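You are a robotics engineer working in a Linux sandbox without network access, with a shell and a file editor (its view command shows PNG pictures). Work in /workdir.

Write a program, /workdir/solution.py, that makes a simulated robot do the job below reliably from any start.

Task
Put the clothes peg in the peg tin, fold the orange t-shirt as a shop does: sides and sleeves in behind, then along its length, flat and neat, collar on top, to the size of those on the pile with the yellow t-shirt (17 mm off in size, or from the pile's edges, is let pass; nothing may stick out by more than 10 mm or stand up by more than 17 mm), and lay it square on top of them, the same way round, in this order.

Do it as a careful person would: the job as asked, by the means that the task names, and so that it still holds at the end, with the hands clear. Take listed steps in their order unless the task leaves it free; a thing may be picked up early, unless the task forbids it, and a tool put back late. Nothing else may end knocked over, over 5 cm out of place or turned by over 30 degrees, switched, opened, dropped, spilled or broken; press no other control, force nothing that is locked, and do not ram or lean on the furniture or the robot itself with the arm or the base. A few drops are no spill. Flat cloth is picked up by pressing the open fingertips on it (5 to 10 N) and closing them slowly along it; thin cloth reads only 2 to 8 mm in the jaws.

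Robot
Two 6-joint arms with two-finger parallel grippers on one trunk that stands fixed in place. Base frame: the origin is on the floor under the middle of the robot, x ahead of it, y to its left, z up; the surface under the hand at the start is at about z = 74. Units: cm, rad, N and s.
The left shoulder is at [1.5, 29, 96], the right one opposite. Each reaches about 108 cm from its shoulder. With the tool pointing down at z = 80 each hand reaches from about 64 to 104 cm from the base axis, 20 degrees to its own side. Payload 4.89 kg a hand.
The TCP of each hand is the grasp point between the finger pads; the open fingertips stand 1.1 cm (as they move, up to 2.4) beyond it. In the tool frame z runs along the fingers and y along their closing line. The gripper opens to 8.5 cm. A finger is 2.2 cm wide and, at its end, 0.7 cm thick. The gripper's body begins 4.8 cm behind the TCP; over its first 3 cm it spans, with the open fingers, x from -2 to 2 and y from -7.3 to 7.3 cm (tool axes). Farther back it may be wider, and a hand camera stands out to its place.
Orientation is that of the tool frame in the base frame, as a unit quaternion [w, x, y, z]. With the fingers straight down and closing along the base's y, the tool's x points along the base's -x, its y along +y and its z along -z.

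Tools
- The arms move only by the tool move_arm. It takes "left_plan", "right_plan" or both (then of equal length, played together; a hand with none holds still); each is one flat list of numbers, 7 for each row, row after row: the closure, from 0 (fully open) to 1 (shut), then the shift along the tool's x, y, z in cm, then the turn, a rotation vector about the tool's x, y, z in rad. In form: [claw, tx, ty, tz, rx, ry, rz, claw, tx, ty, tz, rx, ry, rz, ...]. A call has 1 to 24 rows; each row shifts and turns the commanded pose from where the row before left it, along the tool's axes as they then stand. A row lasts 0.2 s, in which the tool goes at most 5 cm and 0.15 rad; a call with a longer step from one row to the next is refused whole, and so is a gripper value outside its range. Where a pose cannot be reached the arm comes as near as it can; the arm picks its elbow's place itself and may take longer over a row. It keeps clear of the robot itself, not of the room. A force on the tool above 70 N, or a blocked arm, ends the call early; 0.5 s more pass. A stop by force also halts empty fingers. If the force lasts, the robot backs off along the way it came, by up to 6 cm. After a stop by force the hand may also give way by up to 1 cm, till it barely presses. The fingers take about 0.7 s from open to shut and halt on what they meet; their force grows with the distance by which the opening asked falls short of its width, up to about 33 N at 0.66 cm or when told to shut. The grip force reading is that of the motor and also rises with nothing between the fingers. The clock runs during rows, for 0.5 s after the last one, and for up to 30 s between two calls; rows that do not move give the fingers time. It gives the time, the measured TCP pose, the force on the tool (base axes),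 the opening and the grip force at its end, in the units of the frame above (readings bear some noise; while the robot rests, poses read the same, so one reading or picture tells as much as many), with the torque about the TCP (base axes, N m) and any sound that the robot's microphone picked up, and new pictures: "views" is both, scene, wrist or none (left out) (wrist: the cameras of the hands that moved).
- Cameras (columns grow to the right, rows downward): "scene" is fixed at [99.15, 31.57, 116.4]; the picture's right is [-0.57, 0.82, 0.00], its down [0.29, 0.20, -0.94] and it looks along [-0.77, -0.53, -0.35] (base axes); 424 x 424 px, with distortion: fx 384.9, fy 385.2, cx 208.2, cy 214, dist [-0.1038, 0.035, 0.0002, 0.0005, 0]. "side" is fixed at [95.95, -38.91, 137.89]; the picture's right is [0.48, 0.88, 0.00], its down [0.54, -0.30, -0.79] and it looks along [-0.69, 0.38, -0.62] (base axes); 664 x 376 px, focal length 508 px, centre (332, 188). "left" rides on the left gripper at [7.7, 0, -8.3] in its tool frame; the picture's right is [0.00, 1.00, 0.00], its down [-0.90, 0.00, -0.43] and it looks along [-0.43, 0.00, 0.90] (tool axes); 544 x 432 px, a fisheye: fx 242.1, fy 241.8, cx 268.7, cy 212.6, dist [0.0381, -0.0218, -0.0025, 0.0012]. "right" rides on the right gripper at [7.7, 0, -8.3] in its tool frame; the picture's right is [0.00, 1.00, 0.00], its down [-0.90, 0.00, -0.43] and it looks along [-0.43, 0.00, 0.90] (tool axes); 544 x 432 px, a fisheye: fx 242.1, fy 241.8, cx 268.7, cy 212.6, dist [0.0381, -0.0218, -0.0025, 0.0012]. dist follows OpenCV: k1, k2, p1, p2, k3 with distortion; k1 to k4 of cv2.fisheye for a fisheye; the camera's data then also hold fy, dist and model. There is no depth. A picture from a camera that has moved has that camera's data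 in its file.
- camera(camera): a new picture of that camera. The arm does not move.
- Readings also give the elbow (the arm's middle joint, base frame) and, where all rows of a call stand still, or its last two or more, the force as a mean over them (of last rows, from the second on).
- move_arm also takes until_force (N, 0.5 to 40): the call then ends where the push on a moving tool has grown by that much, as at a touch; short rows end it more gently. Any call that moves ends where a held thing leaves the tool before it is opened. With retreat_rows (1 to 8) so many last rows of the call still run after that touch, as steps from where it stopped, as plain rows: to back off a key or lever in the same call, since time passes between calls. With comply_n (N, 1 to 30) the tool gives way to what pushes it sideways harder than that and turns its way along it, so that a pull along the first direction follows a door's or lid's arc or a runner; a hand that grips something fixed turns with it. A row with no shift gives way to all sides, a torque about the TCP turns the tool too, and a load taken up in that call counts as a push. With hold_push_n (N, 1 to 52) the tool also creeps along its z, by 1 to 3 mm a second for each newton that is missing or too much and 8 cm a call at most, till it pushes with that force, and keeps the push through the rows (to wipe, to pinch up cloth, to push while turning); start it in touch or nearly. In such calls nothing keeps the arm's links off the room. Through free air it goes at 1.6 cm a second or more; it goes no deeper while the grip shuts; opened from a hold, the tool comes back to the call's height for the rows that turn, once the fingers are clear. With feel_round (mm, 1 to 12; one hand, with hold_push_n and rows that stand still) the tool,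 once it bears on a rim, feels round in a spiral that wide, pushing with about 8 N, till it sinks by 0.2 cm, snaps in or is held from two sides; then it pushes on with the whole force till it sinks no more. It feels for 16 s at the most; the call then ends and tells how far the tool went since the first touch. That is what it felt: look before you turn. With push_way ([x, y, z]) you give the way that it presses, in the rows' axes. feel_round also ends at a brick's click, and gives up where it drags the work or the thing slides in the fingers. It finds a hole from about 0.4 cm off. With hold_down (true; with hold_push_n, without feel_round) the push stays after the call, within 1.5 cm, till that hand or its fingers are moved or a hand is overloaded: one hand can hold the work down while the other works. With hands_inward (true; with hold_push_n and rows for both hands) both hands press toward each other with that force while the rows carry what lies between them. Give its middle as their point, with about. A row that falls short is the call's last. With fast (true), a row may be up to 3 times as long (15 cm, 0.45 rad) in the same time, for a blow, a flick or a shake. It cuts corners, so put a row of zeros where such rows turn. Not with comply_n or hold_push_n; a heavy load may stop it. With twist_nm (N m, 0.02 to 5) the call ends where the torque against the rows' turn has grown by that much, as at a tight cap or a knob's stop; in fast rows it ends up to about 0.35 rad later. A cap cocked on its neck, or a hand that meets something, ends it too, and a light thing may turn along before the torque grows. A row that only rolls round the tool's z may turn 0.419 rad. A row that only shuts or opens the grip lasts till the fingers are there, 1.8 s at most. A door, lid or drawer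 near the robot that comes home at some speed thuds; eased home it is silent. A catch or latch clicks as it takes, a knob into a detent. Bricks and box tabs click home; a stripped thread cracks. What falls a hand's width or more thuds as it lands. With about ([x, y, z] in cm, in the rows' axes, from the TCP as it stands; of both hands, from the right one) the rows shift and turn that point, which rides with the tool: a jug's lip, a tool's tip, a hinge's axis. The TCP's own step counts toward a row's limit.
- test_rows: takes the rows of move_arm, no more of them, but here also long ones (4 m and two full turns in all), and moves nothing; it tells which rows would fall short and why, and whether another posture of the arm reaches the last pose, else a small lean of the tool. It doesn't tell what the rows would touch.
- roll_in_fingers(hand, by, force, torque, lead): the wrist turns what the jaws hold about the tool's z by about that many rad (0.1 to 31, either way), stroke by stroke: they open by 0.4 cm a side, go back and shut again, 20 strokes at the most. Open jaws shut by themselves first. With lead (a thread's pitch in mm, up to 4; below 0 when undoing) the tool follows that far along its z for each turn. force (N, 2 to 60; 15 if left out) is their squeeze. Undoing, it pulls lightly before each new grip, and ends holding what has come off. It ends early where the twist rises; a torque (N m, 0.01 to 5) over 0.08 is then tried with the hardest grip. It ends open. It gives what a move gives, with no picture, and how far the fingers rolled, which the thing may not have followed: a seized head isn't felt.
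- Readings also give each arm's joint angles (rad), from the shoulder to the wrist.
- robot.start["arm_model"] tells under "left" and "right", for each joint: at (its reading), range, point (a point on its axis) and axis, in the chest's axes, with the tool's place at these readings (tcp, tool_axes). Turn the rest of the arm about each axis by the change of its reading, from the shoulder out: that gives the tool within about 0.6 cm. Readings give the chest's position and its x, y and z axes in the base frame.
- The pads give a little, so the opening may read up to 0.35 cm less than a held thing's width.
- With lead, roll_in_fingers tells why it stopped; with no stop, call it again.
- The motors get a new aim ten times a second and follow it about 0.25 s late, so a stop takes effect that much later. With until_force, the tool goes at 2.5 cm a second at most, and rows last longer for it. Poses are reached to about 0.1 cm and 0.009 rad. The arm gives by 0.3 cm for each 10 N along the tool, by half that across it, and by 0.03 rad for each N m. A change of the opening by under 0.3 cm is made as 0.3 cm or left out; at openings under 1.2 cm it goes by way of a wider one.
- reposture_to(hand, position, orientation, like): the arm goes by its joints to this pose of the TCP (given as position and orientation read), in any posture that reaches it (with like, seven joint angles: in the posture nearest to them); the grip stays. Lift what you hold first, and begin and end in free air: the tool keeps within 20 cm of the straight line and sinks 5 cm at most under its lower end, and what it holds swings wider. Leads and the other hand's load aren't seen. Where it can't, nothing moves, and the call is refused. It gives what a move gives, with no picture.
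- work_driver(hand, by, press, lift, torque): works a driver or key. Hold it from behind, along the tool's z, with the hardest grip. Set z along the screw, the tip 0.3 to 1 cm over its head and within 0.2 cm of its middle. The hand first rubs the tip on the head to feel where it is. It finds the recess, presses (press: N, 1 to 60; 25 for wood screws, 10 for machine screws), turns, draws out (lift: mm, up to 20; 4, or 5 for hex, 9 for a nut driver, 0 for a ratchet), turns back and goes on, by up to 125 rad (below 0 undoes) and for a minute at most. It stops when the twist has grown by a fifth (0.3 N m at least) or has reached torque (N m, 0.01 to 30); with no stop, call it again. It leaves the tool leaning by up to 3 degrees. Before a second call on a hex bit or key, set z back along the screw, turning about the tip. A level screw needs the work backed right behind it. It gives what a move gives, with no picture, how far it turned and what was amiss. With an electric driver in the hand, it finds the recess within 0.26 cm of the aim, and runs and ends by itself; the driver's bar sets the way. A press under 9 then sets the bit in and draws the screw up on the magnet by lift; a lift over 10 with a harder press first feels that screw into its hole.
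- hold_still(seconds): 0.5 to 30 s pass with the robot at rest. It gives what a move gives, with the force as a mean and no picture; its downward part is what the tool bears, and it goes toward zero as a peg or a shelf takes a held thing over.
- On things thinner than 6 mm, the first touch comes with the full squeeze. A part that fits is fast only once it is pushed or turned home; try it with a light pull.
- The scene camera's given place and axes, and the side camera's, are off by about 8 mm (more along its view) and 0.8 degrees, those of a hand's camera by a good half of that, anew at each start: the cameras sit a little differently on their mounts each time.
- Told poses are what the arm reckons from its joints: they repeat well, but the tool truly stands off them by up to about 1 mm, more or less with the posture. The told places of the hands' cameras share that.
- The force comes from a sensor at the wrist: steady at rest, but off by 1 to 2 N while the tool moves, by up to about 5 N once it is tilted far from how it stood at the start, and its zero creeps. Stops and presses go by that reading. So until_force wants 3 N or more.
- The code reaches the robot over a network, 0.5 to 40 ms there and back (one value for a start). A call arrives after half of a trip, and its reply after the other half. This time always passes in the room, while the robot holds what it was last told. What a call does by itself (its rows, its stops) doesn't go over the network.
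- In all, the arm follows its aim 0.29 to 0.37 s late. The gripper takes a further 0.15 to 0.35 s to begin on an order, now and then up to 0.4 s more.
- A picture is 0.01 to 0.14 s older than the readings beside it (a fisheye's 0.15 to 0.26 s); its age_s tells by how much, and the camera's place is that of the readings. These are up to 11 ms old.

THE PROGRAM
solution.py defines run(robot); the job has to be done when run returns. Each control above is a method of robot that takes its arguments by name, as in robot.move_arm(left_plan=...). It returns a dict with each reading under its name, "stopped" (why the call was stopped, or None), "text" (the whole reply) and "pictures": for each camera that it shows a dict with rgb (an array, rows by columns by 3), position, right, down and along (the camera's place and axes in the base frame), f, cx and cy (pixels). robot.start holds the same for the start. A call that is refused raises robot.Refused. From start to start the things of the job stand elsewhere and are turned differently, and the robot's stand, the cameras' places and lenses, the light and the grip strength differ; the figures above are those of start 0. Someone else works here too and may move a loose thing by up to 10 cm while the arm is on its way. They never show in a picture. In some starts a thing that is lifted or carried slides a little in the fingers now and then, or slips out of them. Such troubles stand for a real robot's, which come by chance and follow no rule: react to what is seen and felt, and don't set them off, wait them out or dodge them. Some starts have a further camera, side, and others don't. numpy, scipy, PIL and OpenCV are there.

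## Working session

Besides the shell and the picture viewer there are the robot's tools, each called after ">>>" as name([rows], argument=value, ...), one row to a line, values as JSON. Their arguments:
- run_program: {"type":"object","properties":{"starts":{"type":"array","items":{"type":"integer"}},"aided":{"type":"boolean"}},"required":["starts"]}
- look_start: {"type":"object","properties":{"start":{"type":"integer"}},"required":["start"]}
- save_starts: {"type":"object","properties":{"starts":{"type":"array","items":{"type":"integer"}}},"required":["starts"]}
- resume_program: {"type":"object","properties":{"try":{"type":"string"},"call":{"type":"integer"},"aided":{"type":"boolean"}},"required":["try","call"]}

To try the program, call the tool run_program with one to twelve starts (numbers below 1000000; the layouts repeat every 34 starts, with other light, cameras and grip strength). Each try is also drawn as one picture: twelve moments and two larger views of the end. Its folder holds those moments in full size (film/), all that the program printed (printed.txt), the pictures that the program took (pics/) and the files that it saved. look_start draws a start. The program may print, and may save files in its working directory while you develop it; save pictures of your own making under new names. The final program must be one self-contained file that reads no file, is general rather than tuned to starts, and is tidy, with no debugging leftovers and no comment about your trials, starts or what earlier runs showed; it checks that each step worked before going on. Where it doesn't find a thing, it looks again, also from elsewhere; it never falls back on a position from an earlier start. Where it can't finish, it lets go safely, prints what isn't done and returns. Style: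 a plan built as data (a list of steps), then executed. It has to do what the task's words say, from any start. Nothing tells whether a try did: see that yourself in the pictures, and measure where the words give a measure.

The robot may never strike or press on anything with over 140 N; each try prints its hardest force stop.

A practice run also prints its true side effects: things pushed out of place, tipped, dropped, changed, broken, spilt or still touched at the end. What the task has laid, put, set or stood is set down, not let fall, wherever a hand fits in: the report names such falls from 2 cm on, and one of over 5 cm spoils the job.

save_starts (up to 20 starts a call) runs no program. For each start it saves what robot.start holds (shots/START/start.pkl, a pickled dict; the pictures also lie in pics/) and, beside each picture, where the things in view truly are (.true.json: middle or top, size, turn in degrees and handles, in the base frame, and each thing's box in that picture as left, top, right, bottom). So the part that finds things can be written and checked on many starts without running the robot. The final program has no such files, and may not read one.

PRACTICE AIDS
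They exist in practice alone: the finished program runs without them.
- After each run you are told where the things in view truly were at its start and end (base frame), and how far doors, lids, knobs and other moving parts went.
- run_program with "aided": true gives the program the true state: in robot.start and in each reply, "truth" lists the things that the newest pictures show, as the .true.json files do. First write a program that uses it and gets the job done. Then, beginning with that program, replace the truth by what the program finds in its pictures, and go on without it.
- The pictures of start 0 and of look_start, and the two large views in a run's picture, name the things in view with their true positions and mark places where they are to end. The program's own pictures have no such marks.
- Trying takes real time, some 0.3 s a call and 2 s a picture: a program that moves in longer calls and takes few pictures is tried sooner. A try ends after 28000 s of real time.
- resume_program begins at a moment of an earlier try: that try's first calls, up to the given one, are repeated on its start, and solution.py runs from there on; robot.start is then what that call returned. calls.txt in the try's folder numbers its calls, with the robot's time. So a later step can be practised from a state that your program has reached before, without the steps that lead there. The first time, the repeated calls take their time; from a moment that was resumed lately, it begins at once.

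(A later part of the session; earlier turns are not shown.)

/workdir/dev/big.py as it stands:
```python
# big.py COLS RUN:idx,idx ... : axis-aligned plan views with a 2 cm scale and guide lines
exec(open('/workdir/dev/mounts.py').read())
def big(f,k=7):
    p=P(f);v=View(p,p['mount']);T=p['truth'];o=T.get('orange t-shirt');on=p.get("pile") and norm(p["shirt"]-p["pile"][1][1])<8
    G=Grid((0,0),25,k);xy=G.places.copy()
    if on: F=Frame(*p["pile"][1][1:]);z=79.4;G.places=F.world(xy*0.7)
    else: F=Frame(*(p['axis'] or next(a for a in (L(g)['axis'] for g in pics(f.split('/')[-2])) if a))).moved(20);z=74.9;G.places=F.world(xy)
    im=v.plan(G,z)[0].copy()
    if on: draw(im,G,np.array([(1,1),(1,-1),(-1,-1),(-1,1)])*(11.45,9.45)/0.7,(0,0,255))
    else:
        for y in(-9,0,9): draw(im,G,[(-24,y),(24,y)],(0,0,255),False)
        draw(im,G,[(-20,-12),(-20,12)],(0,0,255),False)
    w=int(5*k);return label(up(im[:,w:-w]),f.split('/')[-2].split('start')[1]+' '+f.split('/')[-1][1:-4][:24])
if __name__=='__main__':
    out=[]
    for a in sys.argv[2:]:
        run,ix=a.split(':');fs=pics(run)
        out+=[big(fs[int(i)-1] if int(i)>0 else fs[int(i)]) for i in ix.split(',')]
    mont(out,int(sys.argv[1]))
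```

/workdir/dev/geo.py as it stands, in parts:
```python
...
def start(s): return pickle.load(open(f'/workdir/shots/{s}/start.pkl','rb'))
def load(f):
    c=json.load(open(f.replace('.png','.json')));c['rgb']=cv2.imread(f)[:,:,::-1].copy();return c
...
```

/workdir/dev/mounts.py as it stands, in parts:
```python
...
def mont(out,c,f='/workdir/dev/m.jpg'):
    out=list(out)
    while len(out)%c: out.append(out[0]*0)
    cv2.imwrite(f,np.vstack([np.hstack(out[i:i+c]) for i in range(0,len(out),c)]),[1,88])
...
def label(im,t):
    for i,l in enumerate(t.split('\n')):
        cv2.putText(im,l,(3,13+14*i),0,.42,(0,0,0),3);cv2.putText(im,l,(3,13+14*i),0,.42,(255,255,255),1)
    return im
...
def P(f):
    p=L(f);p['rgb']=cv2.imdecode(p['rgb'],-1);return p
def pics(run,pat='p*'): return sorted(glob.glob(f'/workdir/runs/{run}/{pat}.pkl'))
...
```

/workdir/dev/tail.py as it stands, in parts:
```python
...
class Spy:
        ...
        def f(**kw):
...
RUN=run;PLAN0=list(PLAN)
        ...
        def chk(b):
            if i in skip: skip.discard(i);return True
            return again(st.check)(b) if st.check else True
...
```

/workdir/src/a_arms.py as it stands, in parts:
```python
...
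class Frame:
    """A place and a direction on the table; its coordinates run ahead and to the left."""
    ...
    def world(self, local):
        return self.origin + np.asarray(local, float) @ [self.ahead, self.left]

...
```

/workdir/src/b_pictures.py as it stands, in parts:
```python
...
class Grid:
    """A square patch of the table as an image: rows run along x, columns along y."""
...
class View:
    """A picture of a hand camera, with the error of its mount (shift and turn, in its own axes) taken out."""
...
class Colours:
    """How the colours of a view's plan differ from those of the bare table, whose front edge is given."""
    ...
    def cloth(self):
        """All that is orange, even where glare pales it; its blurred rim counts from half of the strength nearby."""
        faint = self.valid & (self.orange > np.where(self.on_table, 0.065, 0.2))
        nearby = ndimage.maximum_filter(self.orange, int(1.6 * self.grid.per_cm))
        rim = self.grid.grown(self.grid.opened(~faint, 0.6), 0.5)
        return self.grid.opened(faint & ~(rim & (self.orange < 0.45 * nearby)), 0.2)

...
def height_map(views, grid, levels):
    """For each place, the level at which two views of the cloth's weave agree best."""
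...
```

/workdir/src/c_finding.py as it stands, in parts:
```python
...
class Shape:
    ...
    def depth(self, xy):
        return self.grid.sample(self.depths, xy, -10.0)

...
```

```bash
cd /workdir; for r in 280 304 302 286 293 288; do echo $r $(grep 'excess\|room_for' runs/040_start$r/log.txt | cut -c1-44 | sed 's/room_for ->//'); done; grep TXT runs/040_start*/log.txt | grep -v 'force on the tool' | cut -c11-260; tail -8 runs/040_start288/log.txt | cut -c1-200; cat > dev/big2.py <<'E'
# big2.py RUN... : flat, sides, left sleeve, strip, packet, laid, final + height map
exec(open('/workdir/dev/big.py').read().split("if __name__")[0])
def hm(a,b):
    ps=[P(a),P(b)];vs=[View(p,p['mount']) for p in ps];F=Frame(*ps[0]['pile'][1][1:]);G=Grid((0,0),17.5,10);G.places=F.world(G.places)
    H=height_map(vs,G,np.arange(77.5,84,.1));m=G.depth(ndimage.binary_fill_holes(Colours(vs[0],Frame(*ps[0]['edge']),G,80).cloth()))>.8
    im=cv2.applyColorMap(np.uint8(np.clip((H-78.2)/4.5,0,1)*255*m),cv2.COLORMAP_TURBO)[::-1,::-1,:][:,35:-35].copy();return label(im,str(np.percentile(H[m],[50,90,97]).round(1)))
out=[]
for run in sys.argv[1:]:
    fs=pics(run);chk=[f for f in fs if f[:-6].endswith('_')];sp=[f for f in fs if f.endswith('shir_r.pkl')]
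    row=[big(f) for f in ([sp[-1]]+chk[2:7]+chk[7:][-1:])];r=[f for f in fs if 'relief' in f]
    if r: row=row[:5]+row[-1:]+[hm(*r[-2:])]
    out+=row[:7]+[row[0]*0]*(7-len(row))
mont(out,7)
E
python3 dev/big2.py 040_start280 040_start304 040_start302 040_start286 && echo ok
```

```text
280 F([70.9, 0.4],-90.0) F([49.9, -16.6],-5.0) F([59.9, -33.6],40.0) excess -1.5377235271763858 excess -0.7381169970048331
304 F([75.8, 1.4],-90.0) F([56.8, -20.6],10.0) F([67.8, -39.6],50.0) excess 0.7182795428846287 excess -0.2526724466148096
302 F([45.8, -3.2],-90.0) F([26.8, -25.2],10.0) F([38.8, -25.2],10.0) excess 0.8108710219643989 excess 0.9412516595766167
286 F([60.6, -12.2],-90.0) F([41.6, -34.2],10.0) F([48.6, -34.2],20.0) excess 1.044751606395577 excess 1.467426596779017
293 F([45.7, -22.8],-90.0) F([25.7, -37.8],-5.0) F([50.7, -45.8],20.0) excess 2.59133332078469 excess 2.4333921385224233
288 F([63.7, -14.7],-90.0) F([42.7, -30.7],0.0) F([62.7, -51.7],60.0)
tart288/log.txt:TXT 70 left hand out of reach, approached as far as the arm can: row 15 (row 15: the arm would meet the other arm; short by 3.0 cm and 0.07 rad)
tart288/log.txt:TXT 70 right hand out of reach, approached as far as the arm can: row 15 (row 15: the arm would meet the other arm; short by 2.1 cm and 0.0 rad)
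       easiest_axes -> {l:yaw-89,lean0 r:yaw-89,lean0}
         l:z74.2 w0.2 r:z74.2 w0.2
TXT 70 left hand out of reach, approached as far as the arm can: row 15 (row 15: the arm would meet the other arm; short by 3.0 cm and 0.07 rad)
TXT 70 right hand out of reach, approached as far as the arm can: row 15 (row 15: the arm would meet the other arm; short by 2.1 cm and 0.0 rad)
     TROUBLE in lay_by_hem a move ended early: out of reach
   TROUBLE in spread_shirt a move ended early: out of reach
[70] 148.7s <lambda>
1798432746.2689157
ok
```

View /workdir/dev/m.jpg

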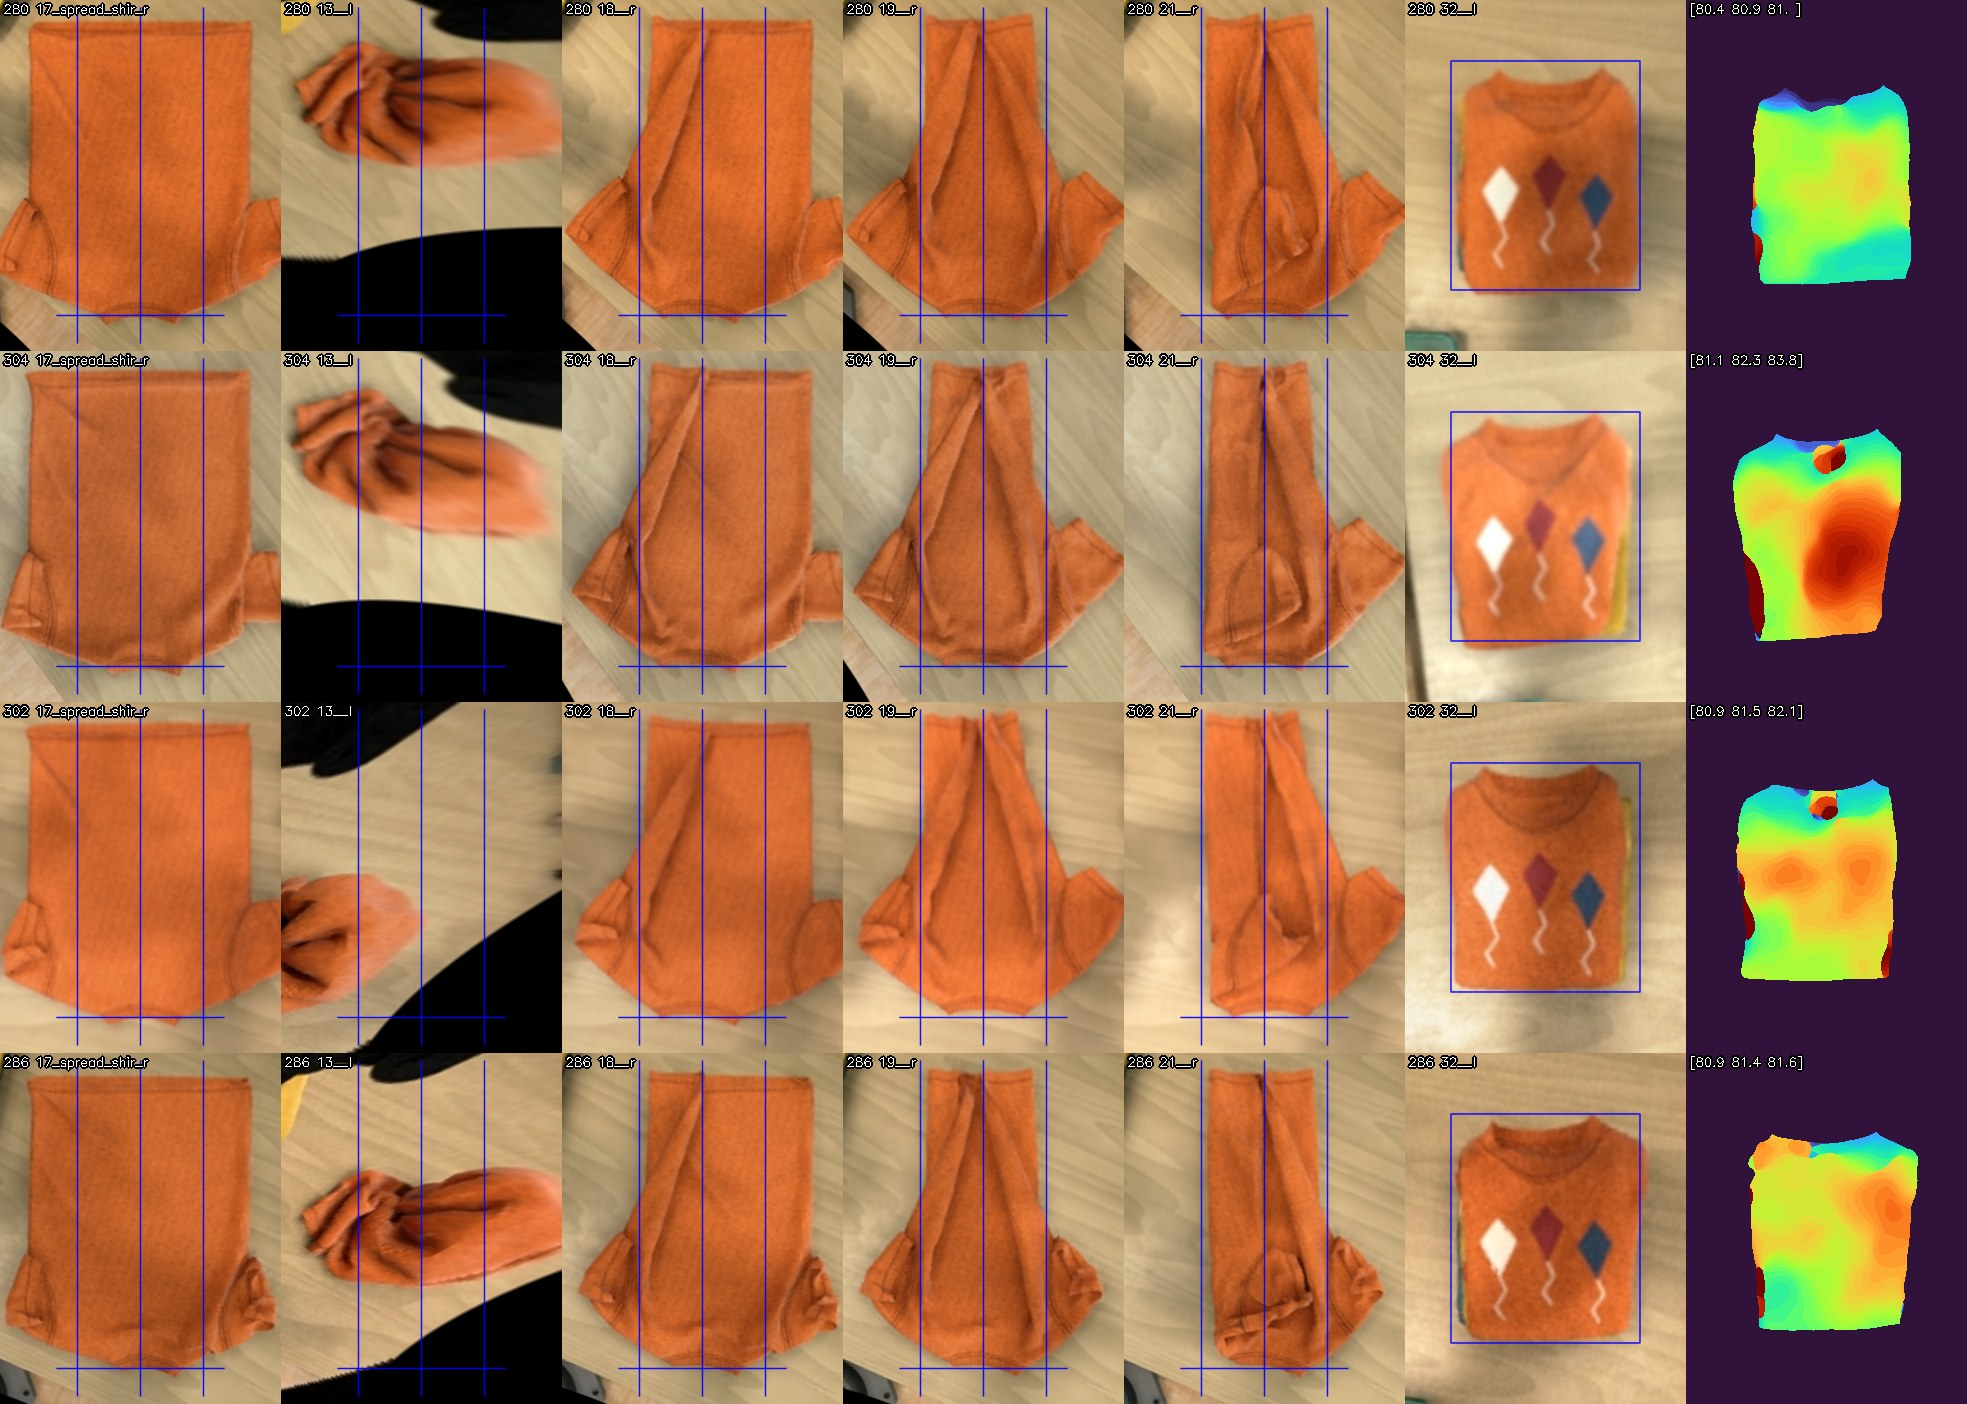

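```bash
cd /workdir; cat dev/coll.py | head -50; cat dev/x13.py; python3 - <<'E'
import pickle,numpy as np
s=pickle.load(open('/workdir/shots/0/start.pkl','rb'));m=s['arm_model']
for h in('left','right'):
    print(h,{k:v for k,v in m[h].items() if k!='joints'} if isinstance(m[h],dict) else '')
    for j in m[h]['joints']: print(j)
E
ls runs/036_start0; head -c 700 runs/036_start0/log.txt
```

```text
exec(open('/workdir/dev/mounts.py').read());import re
D=L('/workdir/runs/036_start0/probe.pk')
def seg(p,q,r,s):
    t=np.linspace(0,1,25)[:,None];a=p+t*(q-p);b=r+t*(s-r);return norm(a[:,None]-b[None]).min()
def pts(h,tip,ax):
    w=tip-(HAND_LENGTH+FINGER_TIP)*ax[:,2];v=w-SHOULDER[h];out=heading(bearing(v)+SIDE[h]*np.degrees(np.arcsin(WRIST_OFFSET/norm(v[:2]))))
    link=unit(np.cross(ax[:,2],at(across(out),0)));i=w-WRIST_LINK*link
    return dict(tip=tip,fl=tip-17*ax[:,2],w=w,i=i,j=i+SIDE[h]*WRIST_OFFSET*at(across(out),0))
n=0
for st,t in D:
    rows=[int(x) for x in re.findall(r'short: row (\d+)',t)];k=min(rows)-2 if rows else None
    s=[pts(h,*st[h][k if k is not None else -1][:2]) for h in HANDS];l,r=s
    d=lambda a,b:seg(l[a[0]],l[a[1]],r[b[0]],r[b[1]])
    H,W,Lk,O=('tip','fl'),('fl','w'),('w','i'),('i','j')
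    v=[norm(l['tip']-r['tip']),d(H,H),d(W,W),min(d(W,Lk),d(Lk,W)),d(Lk,Lk),min(d(O,W),d(W,O),d(O,Lk),d(Lk,O))]
    if k is not None: print('HIT',k,np.round(v,1),l['tip'].round())
    else: n+=1;globals().setdefault('ok',[]).append(v)
print(n,np.min(ok,0),np.percentile(ok,5,axis=0))
ok=np.array(ok);print(np.histogram(ok[:,4],[0,2,4,6,7,8,9,10,12,15,40]))
hit=[bool(re.findall(r'short: row',t)) for _,t in D];print(np.flatnonzero(hit))
for nm,sel in(('hit',np.array(hit)),('no',~np.array(hit))):
    X=[]
    for (st,t),s in zip(D,sel):
        if s:
            l,r=[pts(h,*st[h][-1][:2]) for h in HANDS];X.append([seg(l['w'],l['i'],r['w'],r['i']),norm(l['i']-r['i']),norm(l['w']-r['w']),norm(l['j']-r['j'])])
    print(nm,np.percentile(X,[0,10,50,90,100],axis=0).T)
@guarded
def run(robot):
    b=Bench(trace(robot));A=b.arms;rng=np.random.default_rng(0);out=[]
    A.travel({h:(at((60,22*SIDE[h]),105),pointing_down(-40*SIDE[h]*0)) for h in HANDS})
    t0=time.time()
    while len(out)<420 and time.time()-t0<500:
        c=np.array([rng.uniform(32,95),rng.uniform(-55,25)]);z=rng.choice([75,75,85,99]);F=Frame(c,rng.uniform(-30,65))
        lean={h:rng.uniform(-12,32) for h in HANDS};flip={'left':rng.choice([-90,-90,90]),'right':rng.choice([-90,90])}
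        try:
            st={h:[(*reachable(h,at(F.world((0,SIDE[h]*s/2)),z),leaned(pointing_down(F.angle+flip[h]),lean[h],-SIDE[h]*F.left)),0.0) for s in np.arange(30,3,-1.3)] for h in HANDS}
        except Trouble: continue
        if any(abs(posture(h,*s[:2])[1])>150 for h in HANDS for s in st[h]): continue
        mid={h:((A.tip(h)+st[h][0][0])/2,pointing_down((F.angle+flip[h])/2),0.0) for h in HANDS}
        ch={h:[(*A.aim[h],0.0),mid[h]]+st[h] for h in HANDS}
        try: r=robot.test_rows(**{h+'_plan':[float(v) for a,b_ in zip(ch[h],ch[h][1:]) for v in A.row(a,b_)] for h in HANDS})
        except robot.Refused as e: log('refused',e);continue
        out.append((st,r['text']))
    pickle.dump(out,open('probe.pk','wb'));print(len(out),time.time()-t0);log(out[0][1]);log(out[1][1]);log({k:v for k,v in r.items() if k!='text'})
left {'at': [0.33179, 0.1775, 0.0, 1.51442, 1.69245, 1.5701, 0.33336], 'range': [[-2.96706, 2.96706], [-1.65806, 1.95477], [0.0, 0.0], [0.03491, 2.86234], [-1.15192, 4.76475], [-2.96706, 2.96706], [-3.05433, 3.05433]], 'point': [[6.0, 42.0, 0.0], [1.5, 28.95, 0.0], [1.5, 28.95, 0.0], [12.87, 38.89, 41.83], [49.66, 26.22, 37.09], [45.52, 14.21, 37.09], [54.98, 10.94, 27.1]], 'axis': [[0.0, 0.0, -1.0], [0.3258, 0.9455, 0.0], [0.0, 0.0, 0.0], [0.3258, 0.9455, 0.0], [-0.3258, -0.9455, 0.0], [0.9455, -0.3258, 0.0005], [-0.0002, 0.0008, 1.0]], 'slides': [False, False, False, False, False, False, False], 'tcp': [54.98, 10.93, 12.89], 'tool_axes': [[-1.0, -0.0015, -0.0002], [-0.0015, 1.0, -0.0008], [0.0002, -0.0008, -1.0]]}
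calls.txt
film
film.png
log.txt
pics
printed.txt
probe.pk
solution.py
every row is in reach
left hand would fall short: row 21, 22 (row 21: the arm would meet the other arm; short by 0.7 cm and 0.0 rad; another posture of the arm reaches the last pose)
right hand would fall short: row 22 (row 22: the arm would meet the other arm; short by 0.7 cm and 0.0 rad; another posture of the arm reaches the last pose)
{'stopped': None, 'every row is in reach': '', 'truth': [{'name': 'clothes peg', 'centre': [47.6, -8.5, 74.8], 'size': [7.6, 1.8, 1.6], 'yaw': 168.0, 'tilt': 0, 'foot_top_z': [74.0, 75.6]}, {'name': 'peg tin', 'top': [45.9, 9.2, 74.4], 'size': [10.4, 10.4], 'yaw': -91.0}, {'name': 'orange t-shirt', 'centre': [53.7, -20.2, 77.2], 'corners': [[42.9, -17.0, 74Traceback (most recent call last):
  File "<stdin>", line 5, in <module>
KeyError: 'joints'
```

```bash
cd /workdir; wc -l src/*.py; cat src/a_arms.py
```

```text
  253 src/a_arms.py
  193 src/b_pictures.py
  196 src/c_finding.py
  129 src/d_handling.py
  132 src/e_table.py
  429 src/f_steps.py
 1332 total
"""Puts the clothes peg in its tin, folds the orange t-shirt as a shop does and lays it on the pile.

Lengths are in cm and in the base frame; angles are in degrees unless said otherwise.
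"""
import itertools
from collections import namedtuple
from functools import partial

import cv2
import numpy as np
from scipy import ndimage, optimize
from scipy.spatial.transform import Rotation

TABLE = 74.0
UP = np.array([0.0, 0.0, 1.0])


class Trouble(Exception):
    """A step did not work out."""


class Missed(Trouble):
    """A step did not get hold of the cloth, which lies as it did."""


# ---------------------------------------------------------------- geometry

def norm(v):
    return np.linalg.norm(v, axis=-1)


def unit(v):
    return np.asarray(v, float) / (norm(v) + 1e-12)


def heading(degrees):
    return np.array([np.cos(np.radians(degrees)), np.sin(np.radians(degrees))])


def bearing(v):
    return np.degrees(np.arctan2(v[1], v[0]))


def across(v):
    """The level vector turned a quarter to the left."""
    return np.array([-v[1], v[0]])


def wrap(degrees):
    return (degrees + 180.0) % 360.0 - 180.0


def at(xy, z):
    return np.array([xy[0], xy[1], z], float)


def turned(rotvec):
    return cv2.Rodrigues(np.asarray(rotvec, float))[0]


def spaced(corners, step):
    """Points along a line through the corners, about a step apart."""
    corners = np.asarray(corners, float)
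    return np.vstack([np.linspace(a, b, max(1, round(norm(b - a) / step)), endpoint=False)
                      for a, b in zip(corners, corners[1:])] + [corners[-1:]])


def mirrored(half):
    """The whole of an outline from its left half."""
    half = np.asarray(half, float)
    return np.vstack([half, half[::-1] * (1, -1)])


class Frame:
    """A place and a direction on the table; its coordinates run ahead and to the left."""

    def __init__(self, origin, angle):
        self.origin, self.angle = np.asarray(origin, float), wrap(angle)
        self.ahead = heading(angle)
        self.left = across(self.ahead)

    def world(self, local):
        return self.origin + np.asarray(local, float) @ [self.ahead, self.left]

    def local(self, xy):
        return (np.asarray(xy, float) - self.origin) @ np.transpose([self.ahead, self.left])

    def moved(self, ahead, left=0.0, turn=0.0):
        return Frame(self.world((ahead, left)), self.angle + turn)


# ---------------------------------------------------------------- the arms

HANDS = ("left", "right")
SIDE = {"left": 1, "right": -1}
OTHER = {"left": "right", "right": "left"}
SHOULDER = {"left": np.array([6.0, 42.0, 96.0]), "right": np.array([6.0, -42.0, 96.0])}
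UPPER_ARM, FOREARM, WRIST_OFFSET, WRIST_LINK, HAND_LENGTH = 42.5, 39.2, 13.4, 10.0, 24.2
FINGER_TIP = 2.4                          # how far the nearly shut fingertips stand beyond the TCP
CAMERA = np.array([7.7, 0.0, -10.7])      # from the fingertips, in the tool's axes
FULL_OPENING = 8.5
HELD = 0.1                                # the least opening that tells of something in the jaws
ROW_SHIFT, ROW_TURN, ROWS_PER_CALL = 4.8, 0.145, 24
BALL_RADII = np.array([1.5, 3.0, 4.0, 4.0, 4.0, 4.2, 4.2, 4.2, 1.8])

# Spare reach, wrist roll, the wrist's distance from the nearer shoulder's axis, and balls that cover hand, wrist and camera.
Posture = namedtuple("Posture", "spare roll room balls")


def pointing_down(yaw):
    """Tool axes with the fingers down; at yaw 0 they close along y and the camera is on the robot's side."""
    return turned(np.radians(yaw) * UP) @ np.diag([-1.0, 1.0, -1.0])


def leaned(axes, degrees, toward):
    """The tool's axes with the fingers swung toward a level direction."""
    return turned(np.radians(degrees) * np.array([toward[1], -toward[0], 0.0])) @ axes


def yaw_of(axes):
    """The yaw that the tool has once it is stood upright."""
    slant = norm(axes[:2, 2])
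    upright = leaned(axes, -np.degrees(np.arctan2(slant, -axes[2, 2])), unit(axes[:2, 2]))
    return bearing(-upright[:2, 0])


def outward_of(hand, xy):
    return unit(xy[:2] - SHOULDER[hand][:2])


def posture(hand, tip, axes):
    wrist = tip - (HAND_LENGTH + FINGER_TIP) * axes[:, 2]
    spoke = wrist - SHOULDER[hand]
    out = heading(bearing(spoke) + SIDE[hand] * np.degrees(np.arcsin(min(1.0, WRIST_OFFSET / norm(spoke[:2])))))
    link = unit(np.cross(axes[:, 2], at(across(out), 0)))
    inner = spoke - WRIST_LINK * link
    balls = np.vstack([tip - np.outer((3, 8, 12, 17, 22), axes[:, 2]), wrist - np.outer((0, 0.5, 1), WRIST_LINK * link),
                       tip + axes @ CAMERA])
    return Posture(UPPER_ARM + FOREARM - np.hypot(inner[:2] @ out, inner[2]), bearing((-link @ axes[:, 0], -link @ axes[:, 1])),
                   min(norm((wrist - shoulder)[:2]) for shoulder in SHOULDER.values()), balls)


def gap(first, second):
    """The clear distance between two hands, given by their balls."""
    return (norm(first[..., :, None, :] - second[..., None, :, :]) - BALL_RADII[:, None] - BALL_RADII).min((-1, -2))


def strain(hand, xy, closing=None):
    """About how many tens of degrees the hand has to lean to work at places; to pinch it leans only across its closing line."""
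    spokes = xy - SHOULDER[hand][:2]
    gain = 6.0 if closing is None else 1.0 + 3.3 * np.abs(spokes @ across(closing)) / norm(spokes)
    cramp = np.maximum(0, 42 - norm(spokes)) / 6 + np.maximum(0, 44 - norm(xy - SHOULDER[OTHER[hand]][:2])) / 2.5
    return np.maximum(0, norm(spokes) - 88) / gain + cramp


def reachable(hand, tip, axes):
    """The pose with the tool leaned as little as it takes to keep the arm from stretching or cramping."""
    for lean in range(0, 76, 2):
        for tried in (leaned(axes, way * lean, outward_of(hand, tip)) for way in (1, -1)):
            arm = posture(hand, tip, tried)
            if arm.spare >= 1.8 and arm.room >= 33:
                return tip + UP * norm(tried[:2, 2]), tried
    raise Trouble(f"the {hand} hand does not reach {np.round(tip)}")


class Arms:
    """Moves the fingertips of one or both hands through points of the base frame."""

    def __init__(self, robot):
        self.robot = robot
        self.reading = robot.start
        self.aim = {hand: self.measured(hand) for hand in HANDS}
        self.opening = {hand: self.width(hand) if self.width(hand) > 1.4 else 0.0 for hand in HANDS}

    def measured(self, hand):
        w, x, y, z = self.reading[hand + "_orientation"]
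        axes = Rotation.from_quat([x, y, z, w]).as_matrix()
        return np.array(self.reading[hand + "_position"]) + FINGER_TIP * axes[:, 2], axes

    def tip(self, hand):
        return self.aim[hand][0]

    def axes(self, hand):
        return self.aim[hand][1]

    def width(self, hand):
        return self.reading[hand + "_gripper_width"]

    def holds(self, hand):
        return self.opening[hand] == 0 and self.width(hand) >= HELD

    def force(self, hand):
        return np.array(self.reading.get(hand + "_mean force", self.reading[hand + "_force"]))

    def move(self, paths, step=ROW_SHIFT, rest=0, **options):
        """Plays, for each hand, a list of (tip, axes, opening); what is None or left out stays as it is."""
        states = {hand: [(*self.aim[hand], self.opening[hand])] for hand in paths}
        for points in zip(*paths.values()):
            legs = {}
            for hand, point in zip(paths, points):
                start = states[hand][-1]
                goal = [old if new is None else new for old, new in zip(start, (*point, None, None, None))]
                legs[hand] = (start, goal, Rotation.from_matrix(start[1].T @ goal[1]).as_rotvec())
            count = int(np.ceil(max(max((norm(b[0] - a[0]) + FINGER_TIP * norm(turn[:2])) / step, norm(turn) / ROW_TURN, 1)
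                                    for a, b, turn in legs.values())))
            for hand, (a, b, turn) in legs.items():
                states[hand] += [(a[0] + s * (b[0] - a[0]), a[1] @ turned(s * turn), a[2] + s * (b[2] - a[2]))
                                 for s in np.arange(1, count + 1) / count]
        self.play({hand: chain + chain[-1:] * rest for hand, chain in states.items()}, **options)

    def play(self, states, **options):
        """Sends the states after the first as rows; where the arms fall a little short, they go on from there."""
        now = {hand: chain[:ROWS_PER_CALL + 1] for hand, chain in states.items()}
        later = {hand: chain[ROWS_PER_CALL + 1:] for hand, chain in states.items()}
        plans = {hand + "_plan": [float(v) for a, b in zip(chain, chain[1:]) for v in self.row(a, b)] for hand, chain in now.items()}
        try:
            self.reading = self.robot.move_arm(**plans, **options)
        except self.robot.Refused as refusal:
            raise Trouble(f"a move was refused: {refusal}")
        stopped = self.reading["stopped"]
        off_course = stopped or "out of reach" in self.reading["text"]
        for hand, chain in now.items():
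            self.aim[hand], self.opening[hand] = self.measured(hand) if off_course else chain[-1][:2], chain[-1][2]
        if stopped and "until_force" in options:
            return
        if stopped or any(norm(self.tip(hand) - chain[-1][0]) > 5 for hand, chain in now.items()):
            raise Trouble(f"a move ended early: {stopped or 'out of reach'}")
        if any(later.values()):
            self.move(later, **options)

    @staticmethod
    def row(a, b):
        shift = (b[0] - FINGER_TIP * b[1][:, 2]) - (a[0] - FINGER_TIP * a[1][:, 2])
        closure = np.clip(1 - b[2] / FULL_OPENING, 0, 1)
        return [closure, *(a[1].T @ shift), *Rotation.from_matrix(a[1].T @ b[1]).as_rotvec()]

    def travel(self, goals, **options):
        """Takes hands through free air to (tip, axes, opening), rolling the way that their wrists allow."""
        paths = {}
        for hand, (tip, axes, *opening) in goals.items():
            here, there = self.aim[hand], (tip, axes)
            roll = posture(hand, *there).roll - posture(hand, *here).roll
            turn = wrap(yaw_of(axes) - yaw_of(here[1]))
            turn += 360 * round((roll - turn) / 360)
            middle = (here[0] + tip) / 2
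            middle[2] = max(middle[2], min(max(here[0][2], tip[2]), TABLE + 17))
            slant = (here[1][:2, 2] + axes[:2, 2]) / 2
            halfway = leaned(pointing_down(yaw_of(here[1]) + turn / 2), np.degrees(np.arcsin(norm(slant))), unit(slant))
            paths[hand] = [(*reachable(hand, middle, halfway), *opening), there]
        self.move(paths, **options)

    def picture(self, hand):
        return self.robot.camera(camera=hand)["pictures"][hand]
```

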